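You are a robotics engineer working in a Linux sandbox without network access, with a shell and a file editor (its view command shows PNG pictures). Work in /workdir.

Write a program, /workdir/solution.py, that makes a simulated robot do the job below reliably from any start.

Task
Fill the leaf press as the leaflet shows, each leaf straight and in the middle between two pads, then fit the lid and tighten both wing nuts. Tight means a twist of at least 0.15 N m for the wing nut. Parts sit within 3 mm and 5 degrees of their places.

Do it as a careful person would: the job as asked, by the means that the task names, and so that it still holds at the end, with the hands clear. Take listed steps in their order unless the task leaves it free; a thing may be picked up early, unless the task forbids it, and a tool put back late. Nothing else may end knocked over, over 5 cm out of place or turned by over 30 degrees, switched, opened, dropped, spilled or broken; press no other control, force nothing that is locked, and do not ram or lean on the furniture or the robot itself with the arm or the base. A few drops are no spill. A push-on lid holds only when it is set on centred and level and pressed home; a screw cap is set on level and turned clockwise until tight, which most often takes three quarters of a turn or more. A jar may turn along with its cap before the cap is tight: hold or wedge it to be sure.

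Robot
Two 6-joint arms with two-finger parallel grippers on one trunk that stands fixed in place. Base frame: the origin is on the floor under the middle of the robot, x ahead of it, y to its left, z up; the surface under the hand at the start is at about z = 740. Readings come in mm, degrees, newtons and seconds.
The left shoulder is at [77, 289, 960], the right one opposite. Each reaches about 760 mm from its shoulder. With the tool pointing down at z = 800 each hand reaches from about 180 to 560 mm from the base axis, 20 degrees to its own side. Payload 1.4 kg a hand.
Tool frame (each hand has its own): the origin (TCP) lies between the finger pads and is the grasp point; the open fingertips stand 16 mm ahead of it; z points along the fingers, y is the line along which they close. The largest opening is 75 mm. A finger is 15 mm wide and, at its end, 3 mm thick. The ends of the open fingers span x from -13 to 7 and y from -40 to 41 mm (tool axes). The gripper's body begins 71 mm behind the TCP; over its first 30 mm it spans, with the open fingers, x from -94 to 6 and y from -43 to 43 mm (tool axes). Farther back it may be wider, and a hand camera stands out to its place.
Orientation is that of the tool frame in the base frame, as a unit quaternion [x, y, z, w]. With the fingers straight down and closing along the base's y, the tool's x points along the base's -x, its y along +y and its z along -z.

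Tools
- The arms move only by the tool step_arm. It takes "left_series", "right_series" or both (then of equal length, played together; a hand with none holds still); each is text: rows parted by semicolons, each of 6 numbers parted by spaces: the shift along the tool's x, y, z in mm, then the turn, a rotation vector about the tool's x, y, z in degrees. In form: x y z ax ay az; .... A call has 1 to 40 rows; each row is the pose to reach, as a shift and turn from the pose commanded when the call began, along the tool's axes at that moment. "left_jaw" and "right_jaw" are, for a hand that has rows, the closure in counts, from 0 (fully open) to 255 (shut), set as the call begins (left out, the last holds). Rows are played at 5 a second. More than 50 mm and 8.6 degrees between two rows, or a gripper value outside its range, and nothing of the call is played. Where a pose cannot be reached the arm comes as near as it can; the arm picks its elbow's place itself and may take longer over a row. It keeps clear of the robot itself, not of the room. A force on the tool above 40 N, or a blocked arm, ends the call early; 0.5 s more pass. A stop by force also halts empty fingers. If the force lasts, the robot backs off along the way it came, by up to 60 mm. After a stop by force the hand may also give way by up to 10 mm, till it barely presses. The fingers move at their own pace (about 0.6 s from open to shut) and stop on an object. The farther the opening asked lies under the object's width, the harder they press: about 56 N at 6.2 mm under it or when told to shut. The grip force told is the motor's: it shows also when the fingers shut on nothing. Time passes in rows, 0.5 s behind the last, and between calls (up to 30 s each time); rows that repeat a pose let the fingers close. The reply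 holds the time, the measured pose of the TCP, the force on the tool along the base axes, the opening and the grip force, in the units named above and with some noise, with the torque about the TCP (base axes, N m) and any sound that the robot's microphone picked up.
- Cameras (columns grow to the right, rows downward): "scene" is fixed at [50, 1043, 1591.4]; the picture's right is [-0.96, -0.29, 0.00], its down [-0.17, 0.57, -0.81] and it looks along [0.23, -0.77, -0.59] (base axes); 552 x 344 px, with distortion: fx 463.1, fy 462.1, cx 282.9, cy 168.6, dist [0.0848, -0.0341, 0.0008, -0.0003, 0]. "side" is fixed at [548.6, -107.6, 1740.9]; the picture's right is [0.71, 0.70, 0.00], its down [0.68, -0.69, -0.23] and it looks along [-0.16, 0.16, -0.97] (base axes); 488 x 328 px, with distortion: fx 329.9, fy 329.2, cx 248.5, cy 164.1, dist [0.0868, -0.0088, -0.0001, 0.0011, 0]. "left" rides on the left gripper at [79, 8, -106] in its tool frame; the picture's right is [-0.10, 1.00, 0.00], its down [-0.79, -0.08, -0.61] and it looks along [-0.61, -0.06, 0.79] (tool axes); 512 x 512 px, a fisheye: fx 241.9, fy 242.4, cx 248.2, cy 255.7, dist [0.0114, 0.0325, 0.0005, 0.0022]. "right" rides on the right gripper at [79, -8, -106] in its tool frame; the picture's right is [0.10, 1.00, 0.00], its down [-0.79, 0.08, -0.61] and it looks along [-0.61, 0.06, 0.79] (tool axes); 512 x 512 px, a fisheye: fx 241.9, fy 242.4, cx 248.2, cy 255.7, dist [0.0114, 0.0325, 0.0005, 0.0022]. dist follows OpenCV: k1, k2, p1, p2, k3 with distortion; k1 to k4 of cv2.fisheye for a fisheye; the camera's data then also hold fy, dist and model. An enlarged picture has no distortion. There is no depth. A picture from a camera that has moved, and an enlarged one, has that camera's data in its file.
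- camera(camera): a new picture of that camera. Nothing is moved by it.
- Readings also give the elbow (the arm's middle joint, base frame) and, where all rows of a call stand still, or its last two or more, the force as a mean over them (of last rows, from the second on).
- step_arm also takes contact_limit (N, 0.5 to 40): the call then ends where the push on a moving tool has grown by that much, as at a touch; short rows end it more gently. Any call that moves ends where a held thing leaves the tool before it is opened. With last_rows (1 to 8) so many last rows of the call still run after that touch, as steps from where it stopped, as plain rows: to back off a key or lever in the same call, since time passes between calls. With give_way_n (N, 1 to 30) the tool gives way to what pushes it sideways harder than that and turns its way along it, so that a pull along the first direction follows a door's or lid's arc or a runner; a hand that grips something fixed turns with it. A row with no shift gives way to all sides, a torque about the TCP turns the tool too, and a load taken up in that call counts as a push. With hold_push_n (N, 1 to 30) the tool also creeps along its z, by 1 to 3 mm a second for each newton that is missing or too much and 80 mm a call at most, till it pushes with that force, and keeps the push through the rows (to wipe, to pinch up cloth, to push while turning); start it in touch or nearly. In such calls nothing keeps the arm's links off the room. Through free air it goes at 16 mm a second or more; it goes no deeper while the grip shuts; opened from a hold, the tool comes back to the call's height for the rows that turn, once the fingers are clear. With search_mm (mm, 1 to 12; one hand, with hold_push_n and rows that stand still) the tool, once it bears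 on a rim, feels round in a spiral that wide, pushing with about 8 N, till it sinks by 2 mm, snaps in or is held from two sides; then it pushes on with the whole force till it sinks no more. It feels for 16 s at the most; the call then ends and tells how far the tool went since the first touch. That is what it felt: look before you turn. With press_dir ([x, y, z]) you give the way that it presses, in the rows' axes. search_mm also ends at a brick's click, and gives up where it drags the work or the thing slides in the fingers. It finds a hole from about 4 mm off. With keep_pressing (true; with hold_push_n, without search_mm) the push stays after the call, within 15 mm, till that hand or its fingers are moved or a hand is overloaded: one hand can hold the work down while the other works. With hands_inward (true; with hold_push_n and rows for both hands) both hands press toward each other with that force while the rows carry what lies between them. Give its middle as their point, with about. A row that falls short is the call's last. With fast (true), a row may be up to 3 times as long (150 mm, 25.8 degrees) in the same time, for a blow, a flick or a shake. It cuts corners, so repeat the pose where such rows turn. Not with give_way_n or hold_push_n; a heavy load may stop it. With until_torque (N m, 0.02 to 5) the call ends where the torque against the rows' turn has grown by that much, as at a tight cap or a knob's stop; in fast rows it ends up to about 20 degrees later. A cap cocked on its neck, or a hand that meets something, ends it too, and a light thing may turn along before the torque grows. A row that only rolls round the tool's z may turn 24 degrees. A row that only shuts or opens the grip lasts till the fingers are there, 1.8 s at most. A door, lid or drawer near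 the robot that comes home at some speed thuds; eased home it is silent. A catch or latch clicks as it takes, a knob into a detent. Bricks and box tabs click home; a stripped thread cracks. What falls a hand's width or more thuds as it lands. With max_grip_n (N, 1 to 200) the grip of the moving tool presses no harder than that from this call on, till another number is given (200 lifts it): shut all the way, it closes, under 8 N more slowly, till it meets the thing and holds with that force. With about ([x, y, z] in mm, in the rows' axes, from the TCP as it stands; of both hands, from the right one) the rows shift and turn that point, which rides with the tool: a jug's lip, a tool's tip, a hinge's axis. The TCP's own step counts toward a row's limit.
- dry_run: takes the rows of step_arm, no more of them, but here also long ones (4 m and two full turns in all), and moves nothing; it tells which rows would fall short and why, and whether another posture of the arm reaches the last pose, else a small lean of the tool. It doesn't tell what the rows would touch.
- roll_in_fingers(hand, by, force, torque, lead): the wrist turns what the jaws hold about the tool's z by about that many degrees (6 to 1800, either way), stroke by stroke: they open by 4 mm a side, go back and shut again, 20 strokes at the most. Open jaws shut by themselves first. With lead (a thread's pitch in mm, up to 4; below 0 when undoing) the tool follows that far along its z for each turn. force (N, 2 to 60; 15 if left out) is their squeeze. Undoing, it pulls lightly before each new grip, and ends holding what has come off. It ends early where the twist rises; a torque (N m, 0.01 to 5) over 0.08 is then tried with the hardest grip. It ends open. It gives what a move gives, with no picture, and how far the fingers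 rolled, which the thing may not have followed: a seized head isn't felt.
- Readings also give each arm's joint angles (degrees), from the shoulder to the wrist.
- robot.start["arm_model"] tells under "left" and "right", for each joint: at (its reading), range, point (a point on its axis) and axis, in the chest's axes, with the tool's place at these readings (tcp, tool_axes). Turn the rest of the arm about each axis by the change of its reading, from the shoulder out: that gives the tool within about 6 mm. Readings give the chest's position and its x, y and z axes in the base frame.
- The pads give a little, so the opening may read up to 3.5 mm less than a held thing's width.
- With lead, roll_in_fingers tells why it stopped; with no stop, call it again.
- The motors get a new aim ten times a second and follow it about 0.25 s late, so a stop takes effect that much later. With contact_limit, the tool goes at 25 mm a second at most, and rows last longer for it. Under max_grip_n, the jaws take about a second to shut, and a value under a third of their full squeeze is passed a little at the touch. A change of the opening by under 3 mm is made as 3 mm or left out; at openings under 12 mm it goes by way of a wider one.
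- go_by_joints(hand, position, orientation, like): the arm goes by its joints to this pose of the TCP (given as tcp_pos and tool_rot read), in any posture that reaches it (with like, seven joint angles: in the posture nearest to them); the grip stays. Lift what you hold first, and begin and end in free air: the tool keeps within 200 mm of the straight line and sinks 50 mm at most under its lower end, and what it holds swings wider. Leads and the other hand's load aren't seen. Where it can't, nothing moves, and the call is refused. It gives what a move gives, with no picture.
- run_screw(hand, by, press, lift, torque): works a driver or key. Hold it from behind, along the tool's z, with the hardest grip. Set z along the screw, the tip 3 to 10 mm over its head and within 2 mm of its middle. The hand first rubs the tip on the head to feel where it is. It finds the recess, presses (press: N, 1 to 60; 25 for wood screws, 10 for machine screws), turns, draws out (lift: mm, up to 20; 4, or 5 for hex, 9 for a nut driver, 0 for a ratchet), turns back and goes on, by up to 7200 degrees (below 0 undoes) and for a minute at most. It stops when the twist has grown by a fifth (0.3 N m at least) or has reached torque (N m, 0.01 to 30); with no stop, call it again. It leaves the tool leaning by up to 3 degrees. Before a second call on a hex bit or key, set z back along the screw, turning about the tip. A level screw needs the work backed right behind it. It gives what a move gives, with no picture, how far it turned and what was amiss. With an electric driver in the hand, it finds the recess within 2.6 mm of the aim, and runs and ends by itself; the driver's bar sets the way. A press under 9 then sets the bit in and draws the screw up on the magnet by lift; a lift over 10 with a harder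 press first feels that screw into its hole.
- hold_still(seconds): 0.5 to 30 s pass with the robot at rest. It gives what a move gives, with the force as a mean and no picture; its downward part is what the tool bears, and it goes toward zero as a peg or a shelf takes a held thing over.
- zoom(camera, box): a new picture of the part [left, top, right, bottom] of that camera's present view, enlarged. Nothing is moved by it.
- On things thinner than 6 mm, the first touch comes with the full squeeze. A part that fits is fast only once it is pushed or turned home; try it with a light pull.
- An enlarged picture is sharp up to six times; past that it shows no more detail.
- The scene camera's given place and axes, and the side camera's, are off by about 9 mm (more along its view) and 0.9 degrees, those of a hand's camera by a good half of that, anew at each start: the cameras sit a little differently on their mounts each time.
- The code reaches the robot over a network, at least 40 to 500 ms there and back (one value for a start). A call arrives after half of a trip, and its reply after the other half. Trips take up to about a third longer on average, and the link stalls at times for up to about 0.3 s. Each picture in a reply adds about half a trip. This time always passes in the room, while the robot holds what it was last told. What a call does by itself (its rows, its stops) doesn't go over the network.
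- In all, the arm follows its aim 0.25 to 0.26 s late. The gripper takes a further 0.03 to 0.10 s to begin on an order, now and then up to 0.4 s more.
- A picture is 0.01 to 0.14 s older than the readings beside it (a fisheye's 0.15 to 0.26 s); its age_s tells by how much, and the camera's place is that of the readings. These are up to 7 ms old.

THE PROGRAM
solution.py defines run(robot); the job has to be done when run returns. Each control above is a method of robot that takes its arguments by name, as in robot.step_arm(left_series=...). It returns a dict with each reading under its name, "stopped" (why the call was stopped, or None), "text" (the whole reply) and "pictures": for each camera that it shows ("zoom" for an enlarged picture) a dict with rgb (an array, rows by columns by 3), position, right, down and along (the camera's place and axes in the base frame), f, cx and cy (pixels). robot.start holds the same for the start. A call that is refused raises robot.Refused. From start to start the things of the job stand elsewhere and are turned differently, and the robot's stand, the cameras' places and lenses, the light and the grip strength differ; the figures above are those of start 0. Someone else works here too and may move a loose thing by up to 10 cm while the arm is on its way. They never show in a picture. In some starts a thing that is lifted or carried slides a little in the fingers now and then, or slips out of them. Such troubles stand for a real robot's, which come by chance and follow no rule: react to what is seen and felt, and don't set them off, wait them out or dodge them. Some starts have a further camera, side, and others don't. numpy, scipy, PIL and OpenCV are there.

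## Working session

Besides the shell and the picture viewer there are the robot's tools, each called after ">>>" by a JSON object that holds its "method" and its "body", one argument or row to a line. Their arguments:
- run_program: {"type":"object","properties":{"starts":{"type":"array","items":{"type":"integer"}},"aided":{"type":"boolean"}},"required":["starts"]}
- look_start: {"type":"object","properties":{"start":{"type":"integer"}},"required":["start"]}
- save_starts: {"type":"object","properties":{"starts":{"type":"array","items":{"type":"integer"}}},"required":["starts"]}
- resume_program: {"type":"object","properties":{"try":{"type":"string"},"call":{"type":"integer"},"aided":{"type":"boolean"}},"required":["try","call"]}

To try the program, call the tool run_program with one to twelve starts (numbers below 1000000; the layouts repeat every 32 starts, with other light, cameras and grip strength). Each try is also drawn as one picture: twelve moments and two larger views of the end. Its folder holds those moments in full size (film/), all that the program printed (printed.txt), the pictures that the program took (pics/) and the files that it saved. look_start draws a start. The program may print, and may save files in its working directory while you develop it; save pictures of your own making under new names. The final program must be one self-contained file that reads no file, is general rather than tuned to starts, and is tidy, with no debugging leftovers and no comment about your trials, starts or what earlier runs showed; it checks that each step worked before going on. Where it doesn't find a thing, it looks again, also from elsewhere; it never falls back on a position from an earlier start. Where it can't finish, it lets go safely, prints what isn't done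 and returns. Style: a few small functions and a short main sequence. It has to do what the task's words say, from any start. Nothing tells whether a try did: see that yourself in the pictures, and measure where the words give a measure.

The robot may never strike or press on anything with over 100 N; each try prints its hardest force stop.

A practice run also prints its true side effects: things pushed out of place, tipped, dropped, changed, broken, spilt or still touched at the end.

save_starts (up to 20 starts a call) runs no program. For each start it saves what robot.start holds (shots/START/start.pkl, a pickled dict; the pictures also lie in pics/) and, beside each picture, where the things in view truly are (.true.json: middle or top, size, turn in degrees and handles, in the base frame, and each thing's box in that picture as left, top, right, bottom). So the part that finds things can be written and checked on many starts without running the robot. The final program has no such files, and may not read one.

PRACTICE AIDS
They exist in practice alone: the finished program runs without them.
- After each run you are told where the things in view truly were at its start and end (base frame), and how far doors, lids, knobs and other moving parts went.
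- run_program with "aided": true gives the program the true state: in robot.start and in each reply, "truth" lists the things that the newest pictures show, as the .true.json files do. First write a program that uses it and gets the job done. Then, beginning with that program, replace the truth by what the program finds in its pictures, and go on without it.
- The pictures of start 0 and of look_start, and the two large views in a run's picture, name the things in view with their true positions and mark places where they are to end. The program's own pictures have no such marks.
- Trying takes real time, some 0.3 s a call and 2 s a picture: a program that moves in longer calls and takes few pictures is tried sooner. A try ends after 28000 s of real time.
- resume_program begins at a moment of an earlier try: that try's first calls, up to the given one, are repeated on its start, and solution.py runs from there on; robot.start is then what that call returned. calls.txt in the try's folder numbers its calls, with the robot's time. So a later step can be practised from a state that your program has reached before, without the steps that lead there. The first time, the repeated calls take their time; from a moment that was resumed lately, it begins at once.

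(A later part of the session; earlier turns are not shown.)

```bash
cd /workdir && cat src/d_arm.py src/e_cell.py
```

```text
# ---------------------------------------------------------------- arms

JOINTS = [0, 1, 3, 4, 5, 6]
OPEN = 75.0
DOWN = np.diag([-1.0, 1.0, -1.0, 1.0])
CRUISE = TABLE + 105
PLAY = 0.15
"""Half the backlash of the first joint."""
ERROR_SPREAD = np.r_[1.5, 2, 2, 3, 3, 4, np.tile([1.5, 1, 1, 1, 1, 0.3], 2), 1, 1, 1, 0.05, 1, 1, 1, 0.6, 0.6, 0.3]
"""How large an arm's errors may be: each joint's offset, slope and bend, three sags, backlash, the hand's pose."""
MARGINS = np.array([3.0, 3.0, 14.0, 3.0, 3.0, 3.0])
GIVE = np.array([0.14, 0.33, 0.29, 0.23, 0.2, 0.16])
"""How far each joint trails its command through friction."""


def pointing(yaw=0.0, tilt=0.0, lean=0.0):
    """A hand that points down, tilted about its closing line and leaning across it."""
    return turn(z=yaw) @ turn(x=lean) @ turn(y=-tilt) @ DOWN


def hand_at(x, y, z, yaw=0.0, tilt=0.0):
    return shift(x, y, z) @ pointing(yaw, tilt)


def tips_at(x, y, z, yaw=0.0, tilt=0.0):
    """A hand whose fingertips are over x, y and reach down to z."""
    return hand_at(x, y, z + 5.75 * abs(np.sin(np.radians(tilt))), yaw, tilt) @ shift(z=-TIP)


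class Arm:
    """One arm. All poses that go in and out are true ones, as far as its calibration knows."""

    def __init__(self, robot, side):
        self.robot, self.side, self.sign = robot, side, 1 if side == "left" else -1
        start, model = robot.start, robot.start["arm_model"][side]
        chest = frame(start["chest position"], start["chest axes"])
        self.rest = np.array(model["at"])[JOINTS]
        self.limits = np.array(model["range"])[JOINTS].T
        self.pivots = carry(chest, np.array(model["point"])[JOINTS])
        axes = np.array(model["axis"])[JOINTS] @ chest[:3, :3].T
        self.axes = axes / norm(axes, axis=1)[:, None]
        self.rest_pose = chest @ frame(model["tcp"], model["tool_axes"])
        self.errors = np.zeros(len(ERROR_SPREAD))
        self.holding, self.source, self.slack, self.q = [], None, 0.0, self.rest
        self.note(start)
        self.aim, self.way = self.q, np.zeros(6)
        self.lens = start["pictures"][side]
        camera = frame(self.lens["position"], [self.lens[key] for key in ("right", "down", "along")])
        self.mount = inv(self.chain(self.q)[0]) @ camera

    # ------------------------------------------------------------ kinematics

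    def chain(self, q):
        """The tool's nominal pose at these joint angles, and the joints' pivots and axes."""
        T, pivots, axes = np.eye(4), [], []
        for pivot, axis, angle in zip(self.pivots, self.axes, q - self.rest):
            pivots.append(T[:3, :3] @ pivot + T[:3, 3])
            axes.append(T[:3, :3] @ axis)
            step = turn(*(axis * angle))
            step[:3, 3] = pivot - step[:3, :3] @ pivot
            T = T @ step
        return T @ self.rest_pose, np.array(pivots), np.array(axes)

    def error_terms(self, q, slack):
        """How much each entry of the error vector adds to each joint angle."""
        T, pivots, axes = self.chain(q)
        lever = (np.cross(carry(T, PALM.mean(0)) - pivots, -UP) * axes).sum(1) / 300
        away = np.radians(q - [30, 45, 75, 55, 90, 0])
        sag, play = np.diag(lever)[:, 1:4], np.eye(6)[:, :1] * slack / PLAY
        return np.c_[np.eye(6), np.diag(np.sin(away)), np.diag(1 - np.cos(away)), sag, play]

    def joint_errors(self, q, slack):
        return self.error_terms(q, slack) @ self.errors[:-6] + np.eye(6)[0] * slack

    def true_pose(self, q, slack=0.0):
        return self.chain(q + self.joint_errors(q, slack))[0] @ from_six(self.errors[-6:])

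    def nominal_joints(self, T, q, limits=(-360, 360)):
        """Joint angles near q that bring the nominal tool to T, and how far it then misses."""
        last = np.inf
        for _ in range(25):
            now, pivots, axes = self.chain(q)
            miss = np.r_[T[:3, 3] - now[:3, 3], 3 * now[:3, :3] @ to_six(inv(now) @ T)[3:]]
            if norm(miss) < 0.02 or abs(last - norm(miss)) < 0.05:
                break
            last = norm(miss)
            slope = np.c_[np.radians(np.cross(axes, now[:3, 3] - pivots)), 3 * axes].T
            step = np.linalg.solve(slope.T @ slope + 0.01 * np.eye(6), slope.T @ miss)
            q = np.clip(q + step * min(1, 40 / abs(step).max()), *limits)
        return q, norm(miss)

    def solve(self, T, near=None, room=1.0, slack=0.0):
        """The joint angles that truly reach T with some room to their limits, or None."""
        limits = self.limits + room * np.array([MARGINS, -MARGINS])
        T = T @ inv(from_six(self.errors[-6:]))
        q = self.first_guess(T) if near is None else near
        for _ in range(2):
            errors = self.joint_errors(q, slack)
            q, miss = self.nominal_joints(T, q + errors, limits + errors)
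            q = q - errors
            if miss > 0.5:
                return None
        return q

    def first_guess(self, T):
        """A posture that faces T and has the wrist rolled about right."""
        facing = carry(self.rest_pose, PALM.mean(0))
        swing = wrap(self.bearing(carry(T, PALM.mean(0))) - self.bearing(facing))
        q = np.r_[self.rest[0] + swing * self.axes[0, 2], 45, 80, 45, 90, self.rest[5]]
        now, _, axes = self.chain(q)
        roll = wrap(np.degrees(np.arctan2(T[1, 1], T[0, 1]) - np.arctan2(now[1, 1], now[0, 1])))
        q[5] = wrap(q[5] + roll * np.sign(axes[5, 2]))
        return q

    def bearing(self, point):
        """The direction in which a point lies from the arm's foot."""
        return np.degrees(np.arctan2(*(point[:2] - self.pivots[0, :2])[::-1]))

    def distance(self, point):
        return norm(point[:2] - self.pivots[0, :2])

    # ------------------------------------------------------------ moving

    def note(self, reply, path=()):
        """Takes this arm's readings from a reply."""
        side = self.side
        reading = shift(*reply[side + "_tcp_pos"])
        reading[:3, :3] = Rotation.from_quat(reply[side + "_tool_rot"]).as_matrix()
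        q = self.nominal_joints(reading, np.array(reply[side + "_joint angles"])[JOINTS])[0]
        for step in np.diff([self.q[0], *(posture[0] for posture in path if abs(posture[0] - q[0]) > 0.6), q[0]]):
            self.slack = np.clip(self.slack - step, -PLAY, PLAY)
        self.q, self.reply = q, reply
        self.width = reply[side + "_gripper_width"]
        self.force = np.array(reply[side + "_ft_force"])
        self.moment = np.array(reply[side + "_moment"])

    @property
    def pose(self):
        return self.true_pose(self.q, self.slack)

    def rows(self, postures):
        """Rows for step_arm that lead each joint by as much as it trails."""
        origin, anchor, row, rows = inv(self.chain(self.aim + GIVE * self.way)[0]), self.aim, np.zeros(6), []
        for q in postures:
            moves = abs(q - anchor) > 0.06
            self.way, anchor = np.where(moves, np.sign(q - anchor), self.way), np.where(moves, q, anchor)
            before, row = row, to_six(origin @ self.chain(q + GIVE * self.way)[0])
            if norm(row[3:] - before[3:]) > 180:
                row[3:] *= 1 - 360 / norm(row[3:])
            rows.append(" ".join(f"{x:.2f}" for x in row))
        self.aim = postures[-1]
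        return ";".join(rows)

    def play(self, postures, width=None, **options):
        """Runs through these joint postures, five a second. Returns why it stopped, or None."""
        if width is not None and not self.holding:
            options[self.side + "_jaw"] = int(round(255 * (1 - np.clip(width / OPEN, 0, 1))))
        for first in range(0, len(postures), 40):
            path = postures[first:first + 40]
            try:
                self.note(self.robot.step_arm(**{self.side + "_series": self.rows(path)}, **options), path)
            except self.robot.Refused as refusal:
                self.aim = self.q
                raise Trouble(f"a move was refused: {refusal}") from refusal
            off = to_six(inv(self.chain(self.aim)[0]) @ self.chain(self.q)[0])
            if self.reply["stopped"] or norm(off[:3]) > 25 or norm(off[3:]) > 10:
                self.aim = self.q
                return self.reply["stopped"] or "the arm fell short"
        return None

    def swing(self, start, goal, step=35.0):
        """Postures from one to another, evenly spaced in the joints."""
        probes = [self.chain(start + (goal - start) * share)[0] for share in np.linspace(0, 1, 9)]
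        moves = np.array([to_six(inv(a) @ b) for a, b in zip(probes, probes[1:])])
        count = int(8 * max(norm(moves[:, :3], axis=1).max() / step, norm(moves[:, 3:], axis=1).max() / 7.3)) + 1
        return [start + (goal - start) * (i + 1) / count for i in range(count)]

    def line(self, start, T, step=12.0):
        """Postures along a straight line to T, or None where some of it is out of reach."""
        q, begin = start, self.true_pose(start, self.slack)
        move = to_six(inv(begin) @ T)
        count = int(max(norm(move[:3]) / step, norm(move[3:]) / 7)) + 1
        postures = []
        for i in range(count):
            q = self.solve(between(begin, T, (i + 1) / count), q, room=0.4, slack=self.slack)
            if q is None:
                return None
            postures.append(q)
        return postures

    def slide(self, T, step=12.0, width=None, **options):
        """Moves along a straight line from where the hand is. Returns why it stopped, or None."""
        self.aim = self.q
        postures = self.line(self.q, T, step)
        if postures is None:
            raise Trouble(f"the {self.side} hand cannot reach its aim")
        return self.play(postures + postures[-1:], width, **options)

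    def settle(self, T, within=0.8, tries=5):
        """Comes down to T in free air, again and again from the same side, until the hand is there."""
        goal = self.solve(T, self.q, room=0.4, slack=-PLAY)
        above = None if goal is None else self.solve(shift(z=5) @ T, goal, room=0.1, slack=-PLAY)
        if above is None:
            raise Trouble(f"the {self.side} hand cannot reach its aim")
        run_up = np.r_[-0.45, (np.sign(above - goal) * np.maximum(abs(above - goal), 0.45))[1:]]
        approach = [goal + run_up * share for share in (1, 0.7, 0.45, 0.27, 0.14, 0.05, 0, 0)]
        for attempt in range(tries):
            self.aim = self.q if attempt == 0 else (self.aim + self.q) / 2
            if self.play(self.swing(self.q, approach[0], step=12) + approach):
                raise Trouble(f"the {self.side} arm was stopped: {self.reply['stopped']}")
            self.slack = -PLAY
            if norm(to_six(inv(T) @ self.pose) * [1, 1, 0.6, 0.4, 0.4, 1]) < within:
                break

    def travel(self, T, width=None, height=CRUISE):
        """Goes to T by way of a height at which it clears everything on the table."""
        goal = self.solve(T)
        if goal is None:
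            raise Trouble(f"the {self.side} hand cannot reach its aim")
        self.aim = self.q
        rise, drop = self.climb(self.pose, self.q, height), self.climb(T, goal, height)
        stopped = self.play(rise) if rise else None
        across = self.swing(self.aim, (drop or [goal])[-1])
        stopped = stopped or self.play(across + drop[-2::-1] + [goal, goal], width)
        if stopped:
            raise Trouble(f"the {self.side} arm was stopped on its way: {stopped}")

    def climb(self, T, q, height, step=20.0, room=0.7):
        """Postures that lift the hand from T to a height; at the end of its reach it draws back as it rises."""
        postures = []
        inward = self.pivots[0, :2] - T[:2, 3]
        while T[2, 3] < height - 1:
            rise = min(step, height - T[2, 3])
            for back in (0, 0.25, 0.5, 1):
                raised = shift(*(back * rise * inward / norm(inward)), rise) @ T
                higher = self.solve(raised, q, room)
                if higher is not None:
                    break
            else:
                break
            T, q = raised, higher
            postures.append(q)
        return postures

    def rise(self, height):
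        """Lifts the hand by so much, as straight as its reach allows."""
        self.aim = self.q
        postures = self.climb(self.pose, self.q, self.pose[2, 3] + height, step=8.0)
        if postures and self.play(postures):
            raise Trouble(f"the {self.side} arm was stopped as it rose: {self.reply['stopped']}")

    def over(self, T, height):
        """The pose that the hand has when it has risen from T by so much."""
        q = self.solve(T)
        if q is None:
            raise Trouble(f"the {self.side} hand cannot reach its aim")
        return self.true_pose(([q] + self.climb(T, q, T[2, 3] + height, room=1.05))[-1])

    def reaches(self, *poses):
        q = None
        for T in poses:
            q = self.solve(T, q, room=1.25)
            if q is None:
                return False
        return True

    def can_grasp(self, T):
        """Whether the hand reaches T with a little to spare, as a closer look may show the thing farther out."""
        return self.reaches(T, shift(*level(0, 0, 0, self.bearing(T[:3, 3]))[:2, 0] * 7, 10) @ T)

    def grip(self, force):
        """Shuts the fingers and waits until they hold."""
        self.play([self.aim] * (8 if force > 8 else 14), 0, max_grip_n=force)

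    def take(self, force, load):
        """Grips a thing, given as points in the tool frame, and notes where it came from."""
        self.grip(force)
        self.holding, self.source = [load], self.pose

    def release(self, width=OPEN):
        self.holding, self.source = [], None
        self.play([self.aim] * 3, width)

    # ------------------------------------------------------------ the hand's camera

    def blockers(self):
        """What hides the table from a camera: the hand and what it holds."""
        pieces = [finger_solid(self.width, -1), finger_solid(self.width, 1), PALM, *self.holding]
        return [carry(self.pose, piece) for piece in pieces]

    def face(self, point, distance, yaw=0.0, tilt=0.0):
        """Points the open hand at a place from a distance, tilted more than asked where its reach needs that."""
        for share in (1, 0.5, 0):
            for more in range(0, 50 - int(tilt), 8):
                T = hand_at(*point, self.bearing(point) + yaw * share, tilt + more) @ shift(z=-distance)
                if self.reaches(T):
                    return self.travel(T, OPEN)
        raise Trouble(f"the {self.side} hand cannot get near enough to look")

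    def look(self):
        picture = self.robot.camera(camera=self.side)["pictures"][self.side]
        return View(picture, self.pose @ self.mount, self.blockers())

    def look_closely(self, points, margin=10.0, blockers=()):
        """An enlarged picture that shows these points."""
        wide = View(self.lens, self.pose @ self.mount)
        uv = wide.pixels(points)
        room = margin / wide.mm_per_pixel(points)[:, None]
        low, high = np.maximum((uv - room).min(0), 30), np.minimum((uv + room).max(0), wide.size - 30)
        middle, half = (low + high) / 2, np.maximum((high - low) / 2, 42)
        corners = np.clip(np.r_[middle - half, middle + half], 0, wide.size.min())
        picture = self.robot.zoom(camera=self.side, box=[int(x) for x in corners])["pictures"]["zoom"]
        return View(picture, self.pose @ self.mount, [*self.blockers(), *blockers])

    def find_fingers(self):
        """Where the fingers show up, against where they should."""
        shape = Shape("finger", loops=[finger_outline(self.width, sign) for sign in (-1, 1)])
        view = View(self.look_closely(carry(self.pose, shape.points), margin=14).lens, self.mount)
        guesses = [shift(x, y) for x in (0, -6, 6) for y in (0, -8, 8)]
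        return best_fit(view, shape, guesses, [8, 8, 8, 0.3, 0.3, 0.3], enough=1)

    def measure_load(self, shape, guess, spread=(8, 3, 5, 4, 10, 4)):
        """The pose of the held part in the hand."""
        T = self.pose @ guess
        view = View(self.look_closely(carry(T, shape.points), margin=14).lens, self.pose @ self.mount,
                    self.blockers()[:3])
        guesses = [T @ shift(x) @ turn(y=pitch) for pitch in (0, -8, 8) for x in (0, -7, 7)]
        fits = best_fit(view, shape, [T], spread, reach=1.2), best_fit(view, shape, guesses, spread, reach=5)
        found = max(fits, key=lambda found: found.score + 0.4 * found.share("hole"))
        if found.score < 0.7:
            raise Trouble(f"the {self.side} hand does not hold the part as it should")
        held = inv(self.pose) @ found.pose
        self.holding = [carry(held, shape.points)]
        return held


class Calibration:
    """Works out both arms' errors from all sightings of parts that lie level at a known height."""

    NOISE = np.diag([0.3, 0.3, 0.5, 0.3, 0.25, 0.1]) ** 2

    def __init__(self, arms):
        self.arms, self.marks, self.sightings = arms, [], []

    def new_mark(self, pose):
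        self.marks.append(pose)
        return len(self.marks) - 1

    def add(self, arm, mark, found):
        """Takes in one sighting of a mark and returns the level pose that it gives."""
        weight = np.linalg.cholesky(inv(4 * inv(found.firmness + 1e-3 * np.eye(6)) + self.NOISE)).T
        seen = inv(arm.pose) @ found.pose
        self.sightings.append((arm, arm.q, arm.slack, mark, seen, weight))
        for _ in range(3):
            self.improve()
        off = to_six(inv(self.marks[mark]) @ arm.pose @ seen)
        free = [0, 1, 2, 5]
        x, y, z, yaw = np.linalg.lstsq(np.r_[weight[:, free], [[0, 0, 1, 0]]], np.r_[weight @ off, 0], rcond=None)[0]
        return self.marks[mark] @ level(x, y, z, yaw)

    def improve(self):
        """One step of robust least squares over the errors and the marks' places."""
        count = len(ERROR_SPREAD)
        stiffness = np.r_[np.tile(ERROR_SPREAD ** -2, 2), np.full(3 * len(self.marks), 1e-4)]
        normal = np.diag(stiffness)
        pull = -stiffness * np.r_[self.arms[0].errors, self.arms[1].errors, np.zeros(3 * len(self.marks))]
        for arm, q, slack, mark, seen, weight in self.sightings:
            hand, pivots, axes = arm.chain(q + arm.joint_errors(q, slack))
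            part, back = hand @ from_six(arm.errors[-6:]) @ seen, self.marks[mark][:3, :3].T
            pivots, axes = np.r_[pivots, [hand[:3, 3]] * 3], np.r_[axes, hand[:3, :3].T]
            turns = np.r_[back @ np.radians(np.cross(axes, part[:3, 3] - pivots)).T, back @ axes.T]
            shifts = np.r_[back @ hand[:3, :3], np.zeros((3, 3))]
            slope = np.zeros((6, len(pull)))
            first = self.arms.index(arm) * count
            slope[:, first:first + count] = np.c_[turns[:, :6] @ arm.error_terms(q, slack), shifts, turns[:, 6:]]
            slope[[0, 1, 5], 2 * count + 3 * mark + np.arange(3)] = -1
            slope, misfit = weight @ slope, weight @ to_six(inv(self.marks[mark]) @ part)
            trust = 1 / np.sqrt(1 + misfit @ misfit / 25)
            normal += trust * slope.T @ slope
            pull -= trust * slope.T @ misfit
        step = np.linalg.solve(normal, pull)
        for arm, change in zip(self.arms, step[:2 * count].reshape(2, -1)):
            arm.errors = arm.errors + change
        self.marks = [T @ level(x, y, 0, yaw) for T, (x, y, yaw) in zip(self.marks, step[2 * count:].reshape(-1, 3))]


# ---------------------------------------------------------------- the workplace

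LOOKOUTS = [(390, 350), (570, 340), (390, 120), (570, 120), (390, -110), (570, -120), (400, -300)]
"""Places to look at; together their pictures cover what the hands can reach."""
CALIBRATION_VIEWS = [(0, 10), (-80, 0), (40, 25), (80, 0), (-40, 20), (0, 35)]
ROUGHLY = (20, 20, 12, 10, 8, 10)


class Cell:
    """Both arms and what is known of the table and the press."""

    def __init__(self, robot):
        self.arms = self.left, self.right = Arm(robot, "left"), Arm(robot, "right")
        self.calibration, self.chart = Calibration(self.arms), Chart()
        self.press, self.top, self.layers, self.leaf_flip, self.nuts = None, None, [], 0, {}
        self.parked, self.steadying = set(), None

    @property
    def filling(self):
        """How high the next layer will lie over the underside of the press."""
        return BOARD + sum(kind.thickness for kind in self.layers)

    @property
    def stack(self):
        """The height of the top layer that is as large as the press."""
        return self.filling - (LEAF if self.layers and self.layers[-1].is_leaf else 0)

    def other(self, arm):
        return self.right if arm is self.left else self.left

    def park(self, arm):
        if arm not in self.parked:
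            self.let_go(arm)
            arm.travel(hand_at(290, arm.sign * 400, 930, arm.sign * 15), OPEN)
            self.parked.add(arm)

    def use(self, arm):
        """Gives the table to one arm."""
        self.park(self.other(arm))
        self.let_go(arm)
        self.parked.discard(arm)
        return arm

    def let_go(self, arm):
        if arm is self.steadying:
            self.steadying = None
            arm.release()
            arm.slide(shift(z=12) @ arm.pose @ shift(z=-45))

    def by_distance(self, point):
        return sorted(self.arms, key=lambda arm: arm.distance(point))

    def nearest_arm(self, point):
        return self.by_distance(point)[0]

    def lookouts(self, side):
        """Wide pictures from one place after another, beginning on the given side."""
        for x, y in sorted(LOOKOUTS, key=lambda place: round(abs(place[1] - 110 - 230 * side) / 100)):
            arm = self.use(self.nearest_arm(np.array([x, y])))
            arm.face(np.array([x, y, TABLE]), 200)
            view = arm.look()
            if self.press is not None:
                self.chart.update(view, self.press)
            yield arm, view

    def survey(self):
        self.chart = Chart()
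        for _ in self.lookouts(side=1):
            pass

    # ------------------------------------------------------------ finding parts

    def sight(self, arm, kind, guess, margin=16):
        """Looks closely at a flat part. Returns its pose, or None if it is not there."""
        view = arm.look_closely(carry(guess, kind.shape.points), margin)
        if kind.is_leaf:
            ways = guess, guess @ shift(8) @ turn(z=180)
            fits = [best_fit(view, kind.shape, nearby(T, 5, 4), ROUGHLY) for T in ways]
            found = max(fits, key=lambda found: found.score - found.roughness)
        else:
            found = best_fit(view, kind.shape, nearby(guess, 8, 4, roll=15), ROUGHLY, reach=8)
        if found.score < 0.75 or not (kind.is_leaf or found.share("hole") > 0.3):
            return None
        return found.pose if tilt_of(found.pose) > 4.5 else flattened(found.pose)

    def locate(self, kind, hint=None):
        """Finds a loose part of this kind, where it was last or else anywhere; of several it takes the nearest."""
        if hint is not None:
            arm = self.use(self.nearest_arm(hint[:3, 3]))
            arm.face(hint[:3, 3], 130)
            pose = self.sight(arm, kind, hint, margin=30)
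            if pose is not None and not self.is_stacked(kind, pose):
                return pose
        for height in (REST - 4, 35):
            for arm, view in self.lookouts(kind.side):
                for guess in sorted(spot_flat(view, kind, height), key=lambda T: T[0, 3]):
                    if height > REST or apart(guess, self.press) > 30:
                        pose = self.sight(arm, kind, guess)
                        if pose is not None and not self.is_stacked(kind, pose):
                            return pose
        raise Trouble(f"no loose {kind.name} is to be seen")

    def is_stacked(self, kind, pose):
        """Whether a pad that is seen at this pose is one that is in the press already."""
        off = to_six(inv(self.press) @ pose)
        return kind is BLOTTER and norm(off[:2]) < 15 and off[2] < self.stack + 5 and tilt_of(pose) < 5

    # ------------------------------------------------------------ the press

    def sight_press(self, arm, mark=None, margin=14):
        """Measures the press where it is thought to be. Returns the picture, or None if it is not there."""
        shape, guess = top_shape(self.stack), self.press
        blockers = [carry(guess @ nut, piece) for nut in self.nuts.values() for piece in NUT.solids]
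        if self.steadying not in (None, arm):
            blockers += self.steadying.blockers()
        view = arm.look_closely(carry(guess, np.vstack([shape.points, *bolts(BOARD)])), margin, blockers)
        found = best_fit(view, shape, nearby(guess, 9, 4), (15, 15, 8, 3, 3, 8), reach=8, enough=0.88)
        if found.score < 0.7:
            return None
        self.top = found.pose
        if self.layers:
            found = fit_bolts(view, self.top, self.stack)
        if found.share("post") < 0.5:
            if self.layers != LAYERS:
                return None
            self.press = level(*carry(self.top, FULL * UP)[:2], TABLE + FEET, yaw_of(self.top))
            return view
        if mark is None:
            mark = self.calibration.new_mark(level(*found.pose[:2, 3], TABLE + FEET, yaw_of(found.pose)))
        self.press = self.calibration.add(arm, mark, found)
        view.camera = arm.pose @ arm.mount
        return view

    def find_press(self):
        """Searches the table for the press."""
        top = BLOTTER if top_shape(self.stack).material == "pad" else LID
        known = self.press
        for arm, view in self.lookouts(BASE.side):
            for guess in spot_flat(view, top, FEET + self.stack - top.thickness):
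                self.press = level(*guess[:2, 3], TABLE + FEET, yaw_of(guess))
                if known is not None and abs(wrap(yaw_of(guess) - yaw_of(known))) > 90:
                    self.press = self.press @ turn(z=180)
                if self.sight_press(arm, margin=22) is not None:
                    return
                self.press = known
        raise Trouble("the press is not to be seen")

    def check_press(self, arm):
        """Measures the press afresh from above; searches for it if it has been moved."""
        for _ in range(3):
            self.use(arm).face(self.press[:3, 3] + self.stack * UP, 95)
            view = self.sight_press(arm)
            if view is not None:
                return view
            self.find_press()
        raise Trouble("the press cannot be measured")

    # ------------------------------------------------------------ calibration

    def align_camera(self, arm):
        """Finds out how the hand's camera really sits, from where it sees the fingers."""
        fits = []
        for x, y in ((400, 130), (420, 20), (400, 260), (480, 130)):
            self.use(arm).face(np.array([x, arm.sign * y, TABLE]), 150)
            fits.append(arm.find_fingers())
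            if len(fits) > 1 and max(found.score for found in fits) > 0.93:
                break
        arm.mount = inv(max(fits, key=lambda found: found.score).pose) @ arm.mount

    def calibrate(self, views):
        """Learns both arms' errors from seeing the press in several postures."""
        mark = self.calibration.new_mark(level(*self.press[:2, 3], TABLE + FEET, yaw_of(self.press)))
        for arm in sorted(self.arms, key=lambda arm: arm in self.parked):
            for yaw, tilt in CALIBRATION_VIEWS[:views]:
                self.use(arm).face(self.press[:3, 3], 115, yaw, tilt)
                if self.sight_press(arm, mark, margin=28) is None:
                    self.find_press()
                    mark = len(self.calibration.marks) - 1


def clears(hand, heights):
    """Whether the hand's body stays off everything on the table."""
    points = carry(hand, HULL)
    return (points[:, 2] > heights[cells_of(points)]).all()


def flattened(T):
    return level(*T[:3, 3], yaw_of(T))
```

```bash
cd /workdir && cat src/f_layers.py
```

```text
# ---------------------------------------------------------------- carrying flat parts

LOW_CRUISE = 28
"""How far a part is lifted to clear the rests and the nuts."""


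def grasps(kind, exact):
    """Ways to hold a flat part by its long edges, in its own frame; exact ones show all of it to the camera."""
    places = (0, -10, 10) if exact else (0, -10, 10, -45, 45, -64, 64)
    if kind.is_leaf:
        places = [STATIONS[np.argmax(BLADES[kind.shape.material])]]
    tilts = (0, 10, 20, -10, -20) if exact else (0, 10, 20, 30, 38, 45, -10, -20)
    for along, tilt in sorted(product(places, tilts), key=lambda way: 2 * abs(way[0]) + abs(way[1])):
        for flip in (0, 180):
            yield tips_at(along, 0, -kind.depth, flip, tilt)


def opening(kind):
    return kind.width + (12 if kind.is_leaf else 16)


def off_the_floor(cell, kind, pose, grasp):
    """The grasp, raised as far as the fingertips need. A leaf that lies flat on something needs them to touch it."""
    floor = lowest(pose, kind.corners * [1, 1, 0])
    if kind is BASE:
        floor -= FEET
    elif floor > TABLE + REST / 2 and not covered(cell.press, HALF_LENGTH, HALF_WIDTH)[cells_of(pose[:3, 3])]:
        floor -= REST
    depth = floor + (-1.5 if kind.is_leaf else 0.7) - lowest(pose @ grasp, fingertips(opening(kind)))
    return shift(z=max(depth, 0)) @ grasp


def plan_move(cell, kind, pose, goals, into_press=False):
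    """An arm, a grasp and the first of the goals to which they can bring the part, or None."""
    here = cell.chart.heights(None if kind is BASE or apart(pose, cell.press) < 30 else cell.press)
    there = cell.chart.heights() if into_press else here
    lift = shift(z=BOLT_TOP + 12 - cell.filling if into_press else LOW_CRUISE)
    holds = [off_the_floor(cell, kind, pose, grasp) for grasp in grasps(kind, into_press)]
    arms = cell.by_distance(pose[:3, 3])
    for group in ([arm] for arm in arms) if into_press else [arms]:
        ways = [(arm, grasp) for grasp, arm in product(holds, group)
                if clears(pose @ grasp, here) and arm.can_grasp(pose @ grasp)]
        for goal, (arm, grasp) in product(goals, ways):
            if clears(goal @ grasp, there) and arm.reaches(goal @ grasp, lift @ goal @ grasp):
                return arm, grasp, goal
    return None


def pick(cell, arm, kind, pose, grasp):
    """Takes hold of a part that was seen at this pose. Returns its pose in the hand, or None if it has been moved."""
    cell.use(arm).travel(arm.over(pose @ grasp, 50), opening(kind))
    if kind is BASE:
        seen = None if cell.sight_press(arm) is None else cell.press
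    else:
        seen = cell.sight(arm, kind, pose)
    if seen is None or apart(seen, pose) > 25 or abs(wrap(yaw_of(seen) - yaw_of(pose))) > 12:
        return None
    hand = seen @ off_the_floor(cell, kind, seen, grasp)
    arm.settle(hand, within=1.2, tries=2)
    blocked = arm.pose[2, 3] - hand[2, 3]
    if blocked > 3:
        arm.settle(shift(z=blocked - 1.5) @ hand, tries=1)
    held = inv(arm.pose) @ seen
    arm.take(kind.squeeze, carry(held, kind.shape.points))
    if not kind.width - 7 < arm.width < kind.width + 3:
        raise Trouble(f"the {kind.name} is not between the fingers")
    return held


def set_down(arm, hand, width, lift=LOW_CRUISE):
    """Carries what the hand holds low over the table to this pose of the hand, and lets go."""
    arm.travel(hand, height=hand[2, 3] + lift)
    arm.release(width)
    arm.rise(45)


def rake(cell, kind, pose):
    """Draws a part nearer with the open fingertips behind its far edge. Returns about where it then is."""
    heights = cell.chart.heights(cell.press)
    for arm, behind in product(cell.by_distance(pose[:3, 3]), (14, 9, -12)):
        side = np.sign(pose[:2, 1] @ (pose[:2, 3] - arm.pivots[0, :2]))
        edge = carry(pose, [0, side * HALF_WIDTH, kind.thickness])
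        start = level(*edge, yaw_of(pose) + side * 90)
        depth = min(8, edge[2] - TABLE - 1) if behind > 0 else 2
        way = np.clip(arm.distance(pose[:3, 3]) - 470, 40, 200) + max(behind, 0)
        for tilt in (30, 38, 44, 48):
            hook = start @ tips_at(behind + 4, 0, -depth, 0, tilt)
            end = start @ shift(-way) @ inv(start) @ hook
            if clears(hook, heights) and arm.reaches(shift(z=depth + 4) @ hook, hook, end):
                cell.use(arm).travel(arm.over(shift(z=depth + 4) @ hook, 25), OPEN)
                seen = cell.sight(arm, kind, pose)
                if seen is None or apart(seen, pose) > 4:
                    return seen
                arm.slide(shift(z=depth + 4) @ hook, step=8)
                arm.slide(hook, step=4)
                arm.slide(end, step=6)
                arm.slide(start @ shift(6, 0, 14) @ inv(start) @ end, step=6)
                return start @ shift(max(behind, 0) - way) @ inv(start) @ pose
    raise Trouble(f"the {kind.name} lies out of reach")


def spare_places(cell, kind, pose):
    """Bare places on the table for a loose part, the handiest first."""
    places = cell.chart.places(HALF_LENGTH, HALF_WIDTH, range(0, 180, 30), cell.press)
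    reach = np.min([norm(places[:, :2] - arm.pivots[0, :2], axis=1) for arm in cell.arms], axis=0)
    cramped = np.maximum(110 - norm(places[:, :2] - cell.press[:2, 3], axis=1), 0)
    cost = (2 * np.maximum(abs(reach - 380) - 50, 0) + 0.2 * norm(places[:, :2] - pose[:2, 3], axis=1)
            + 2 * cramped - 3 * np.minimum(places[:, 3], 35))
    return [level(x, y, TABLE, yaw + flip) for x, y, yaw, _ in places[np.argsort(cost)[:40]] for flip in (0, 180)]


def move_aside(cell, kind, pose):
    """Brings a part to where it is in nobody's way and easy to take. Returns about where it then is."""
    plan = None if kind.is_leaf else plan_move(cell, kind, pose, spare_places(cell, kind, pose))
    if plan is None:
        return rake(cell, kind, pose)
    arm, grasp, goal = plan
    held = pick(cell, arm, kind, pose, grasp)
    if held is None:
        return None
    arm.rise(LOW_CRUISE + 10)
    set_down(arm, goal @ inv(arm.measure_load(kind.shape, held)), OPEN, lift=75)
    return goal


def free_the_leaves(cell):
    """Moves the lid aside if it lies on a leaf or too close to one."""
    lid = None
    for _ in range(4):
        lid = cell.locate(LID, lid)
        arm = cell.use(cell.nearest_arm(lid[:3, 3]))
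        arm.face(lid[:3, 3], 130)
        rgb, valid = from_above(arm.look(), REST + LEAF)
        leaves = np.any([colour_mask(colour, rgb) for colour in BLADES], axis=0) & valid
        leaves = cv2.morphologyEx(leaves.astype(np.uint8), cv2.MORPH_OPEN, disc(5)) > 0
        if not (leaves & covered(flattened(lid), HALF_LENGTH + 16, HALF_WIDTH + 16)).any():
            return
        lid = move_aside(cell, LID, lid)
    raise Trouble("the lid cannot be moved off the leaves")


# ---------------------------------------------------------------- filling the press

def places_in_press(cell, kind):
    """Both ways round in which a layer can lie; leaves point the same way if they can."""
    return [cell.press @ turn(z=flip) @ shift(z=cell.filling) for flip in (cell.leaf_flip, 180 - cell.leaf_flip)]


def aim_at_press(cell, arm, hand):
    """Measures the press with the empty hand nearly where it will hold the part. Returns whether it was there."""
    before, camera = cell.press, (inv(cell.press) @ hand @ arm.mount)[0, 3]
    slanted = min(abs(camera), BOLT_X - 30) if abs(camera) < BOLT_X else max(abs(camera), BOLT_X + 30)
    view = before @ shift(np.sign(camera) * slanted - camera) @ inv(before) @ hand
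    view = view if arm.reaches(view) else hand
    cell.use(arm).travel(shift(z=8) @ view, OPEN)
    arm.settle(view, tries=1)
    if cell.sight_press(arm) is None:
        cell.find_press()
        return False
    return apart(cell.press, before) < 12


def fetch(cell, kind, hint):
    """Finds a part and lifts it. Returns the arm, the part's pose in the hand and which way round it will lie."""
    for _ in range(7):
        pose = hint = cell.locate(kind, hint)
        plan = plan_move(cell, kind, pose, places_in_press(cell, kind), into_press=True)
        if plan is None:
            hint = rake_or_move(cell, kind, pose)
            continue
        arm, grasp, goal = plan
        flip = abs(round(wrap(yaw_of(goal) - yaw_of(cell.press))))
        if aim_at_press(cell, arm, shift(z=BOLT_TOP + 4 - cell.filling) @ goal @ grasp):
            held = pick(cell, arm, kind, pose, grasp)
            if held is not None:
                arm.rise(LOW_CRUISE)
                return arm, arm.measure_load(kind.shape, held), flip
    raise Trouble(f"the {kind.name} cannot be picked up")


def rake_or_move(cell, kind, pose):
    arm = cell.nearest_arm(pose[:3, 3])
    crosswise = abs(wrap(yaw_of(pose) - arm.bearing(pose[:3, 3]), 180)) > 50
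    if kind is BLOTTER and crosswise and arm.distance(pose[:3, 3]) > 490:
        return rake(cell, kind, pose)
    return move_aside(cell, kind, pose)


def look_past_load(cell, arm, held, flip):
    """Holds the part beside the press, so that the camera sees both bolts, and measures the press."""
    back = -np.sign((inv(held) @ arm.mount)[0, 3])
    for attempt in range(4):
        above = cell.press @ turn(z=flip) @ shift(z=BOLT_TOP + 12)
        sides = sorted((-1, 1), key=lambda side: abs(arm.distance(carry(above, [0, 80 * side, 0])) - 380))
        views = [above @ shift(back * x, side * y) @ inv(held) for x, y in ((30, 82), (0, 72)) for side in sides]
        views = [T for T in views if arm.reaches(T)]
        if not views:
            break
        cell.use(arm).travel(views[attempt % len(views)], height=CRUISE + 5)
        if cell.sight_press(arm) is not None:
            return
        cell.find_press()
    raise Trouble("the press cannot be measured")


def side_view_error(cell, arm, held, flip):
    """Checks that the press is still where the empty hand saw it, and tells how far off the look past the load is."""
    exact = cell.press
    look_past_load(cell, arm, held, flip)
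    error = inv(cell.press) @ exact
    return error if norm(error[:2, 3]) < 4.5 and abs(yaw_of(error)) < 2 else np.eye(4)


def low_over(kind, held, place, floor):
    """The hand that holds a part just over its place, with the fingertips off the layer beneath."""
    hand = place @ inv(held)
    return shift(z=1 + max(floor - lowest(hand, fingertips(kind.width)), 0)) @ hand


def thread_on(cell, arm, kind, held, flip):
    """Lowers a pad or the lid over both bolts, trying a little to each side if it stays on their tips."""
    error = side_view_error(cell, arm, held, flip)
    for x, y in ((0, 0), (0, 0), (0, 1.8), (0, -1.8), (1.8, 0), (-1.8, 0)):
        press = cell.press @ error @ turn(z=flip)
        tips = press @ shift(x, y, BOLT_TOP)
        arm.slide(tips @ shift(z=12) @ inv(held), step=20)
        held = arm.measure_load(kind.shape, held)
        arm.settle(tips @ shift(z=4) @ inv(held), within=0.6)
        arm.slide(tips @ shift(z=-7) @ inv(held), step=2)
        now = arm.measure_load(kind.shape, held)
        if carry(inv(tips) @ arm.pose @ now, [[-BOLT_X, 0, 0], [BOLT_X, 0, 0]])[:, 2].max() < -3.2:
            arm.slide(low_over(kind, now, press @ shift(z=cell.filling), press[2, 3] + cell.stack), step=4)
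            return
        arm.rise(30)
        held = arm.measure_load(kind.shape, now)
        look_past_load(cell, arm, held, flip)
    raise Trouble(f"the {kind.name} does not go over the bolts")


def lay_leaf(cell, arm, kind, held, flip):
    """Brings a leaf down over the middle of the top pad."""
    error = side_view_error(cell, arm, held, flip)
    place = cell.press @ error @ turn(z=flip) @ shift(z=cell.filling)
    arm.slide(place @ shift(z=BOLT_TOP + 12 - cell.filling) @ inv(held), step=20)
    held = arm.measure_load(kind.shape, held)
    arm.slide(shift(z=6) @ low_over(kind, held, place, place[2, 3]), step=8)
    held = arm.measure_load(kind.shape, held)
    arm.settle(low_over(kind, held, place, place[2, 3]), within=0.7)


def misplaced(cell, arm, kind, flip):
    """Looks at the layer that was put down last. Returns None if it lies right, or else about where it is."""
    cell.layers.append(kind)
    try:
        view = cell.sight_press(arm) or cell.check_press(arm)
    finally:
        cell.layers.pop()
    place = cell.press @ turn(z=flip) @ shift(z=cell.filling)
    found = best_fit(view, kind.shape, nearby(place, 5, 4), (8, 8, 4, 2, 2, 8))
    off = to_six(inv(place) @ found.pose)
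    play = 2.2 if kind.is_leaf else 4.5
    if found.score > 0.7 and norm(off[:2]) < play and -3.5 < off[2] < 6 and norm(off[3:]) < 3.8:
        return None
    return found.pose


def add_layer(cell, kind):
    """Puts the next layer into the press and checks it."""
    hint = None
    for _ in range(3):
        arm, held, flip = fetch(cell, kind, hint)
        (lay_leaf if kind.is_leaf else thread_on)(cell, arm, kind, held, flip)
        arm.release(kind.width + 12)
        arm.rise(55)
        hint = misplaced(cell, arm, kind, flip)
        if hint is None:
            cell.layers.append(kind)
            cell.leaf_flip = flip if kind.is_leaf else cell.leaf_flip
            return
    raise Trouble(f"the {kind.name} does not lie right")


def persist(step, cell, *details, tries=5):
    """Repeats a step, from empty hands, until it works."""
    for _ in range(tries - 1):
        try:
            return step(cell, *details)
        except Trouble as trouble:
            print(f"Trying again, because {trouble}.")
            empty_hands(cell)
    return step(cell, *details)


def empty_hands(cell):
    """Puts back whatever the hands hold and lifts them clear."""
    for arm in cell.arms:
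        if arm.source is not None and arm.width > 2:
            cell.use(arm).travel(shift(z=1) @ arm.source)
        if arm not in cell.parked:
            cell.let_go(arm)
            arm.release(min(arm.width + 16, OPEN))
            arm.rise(50)
```

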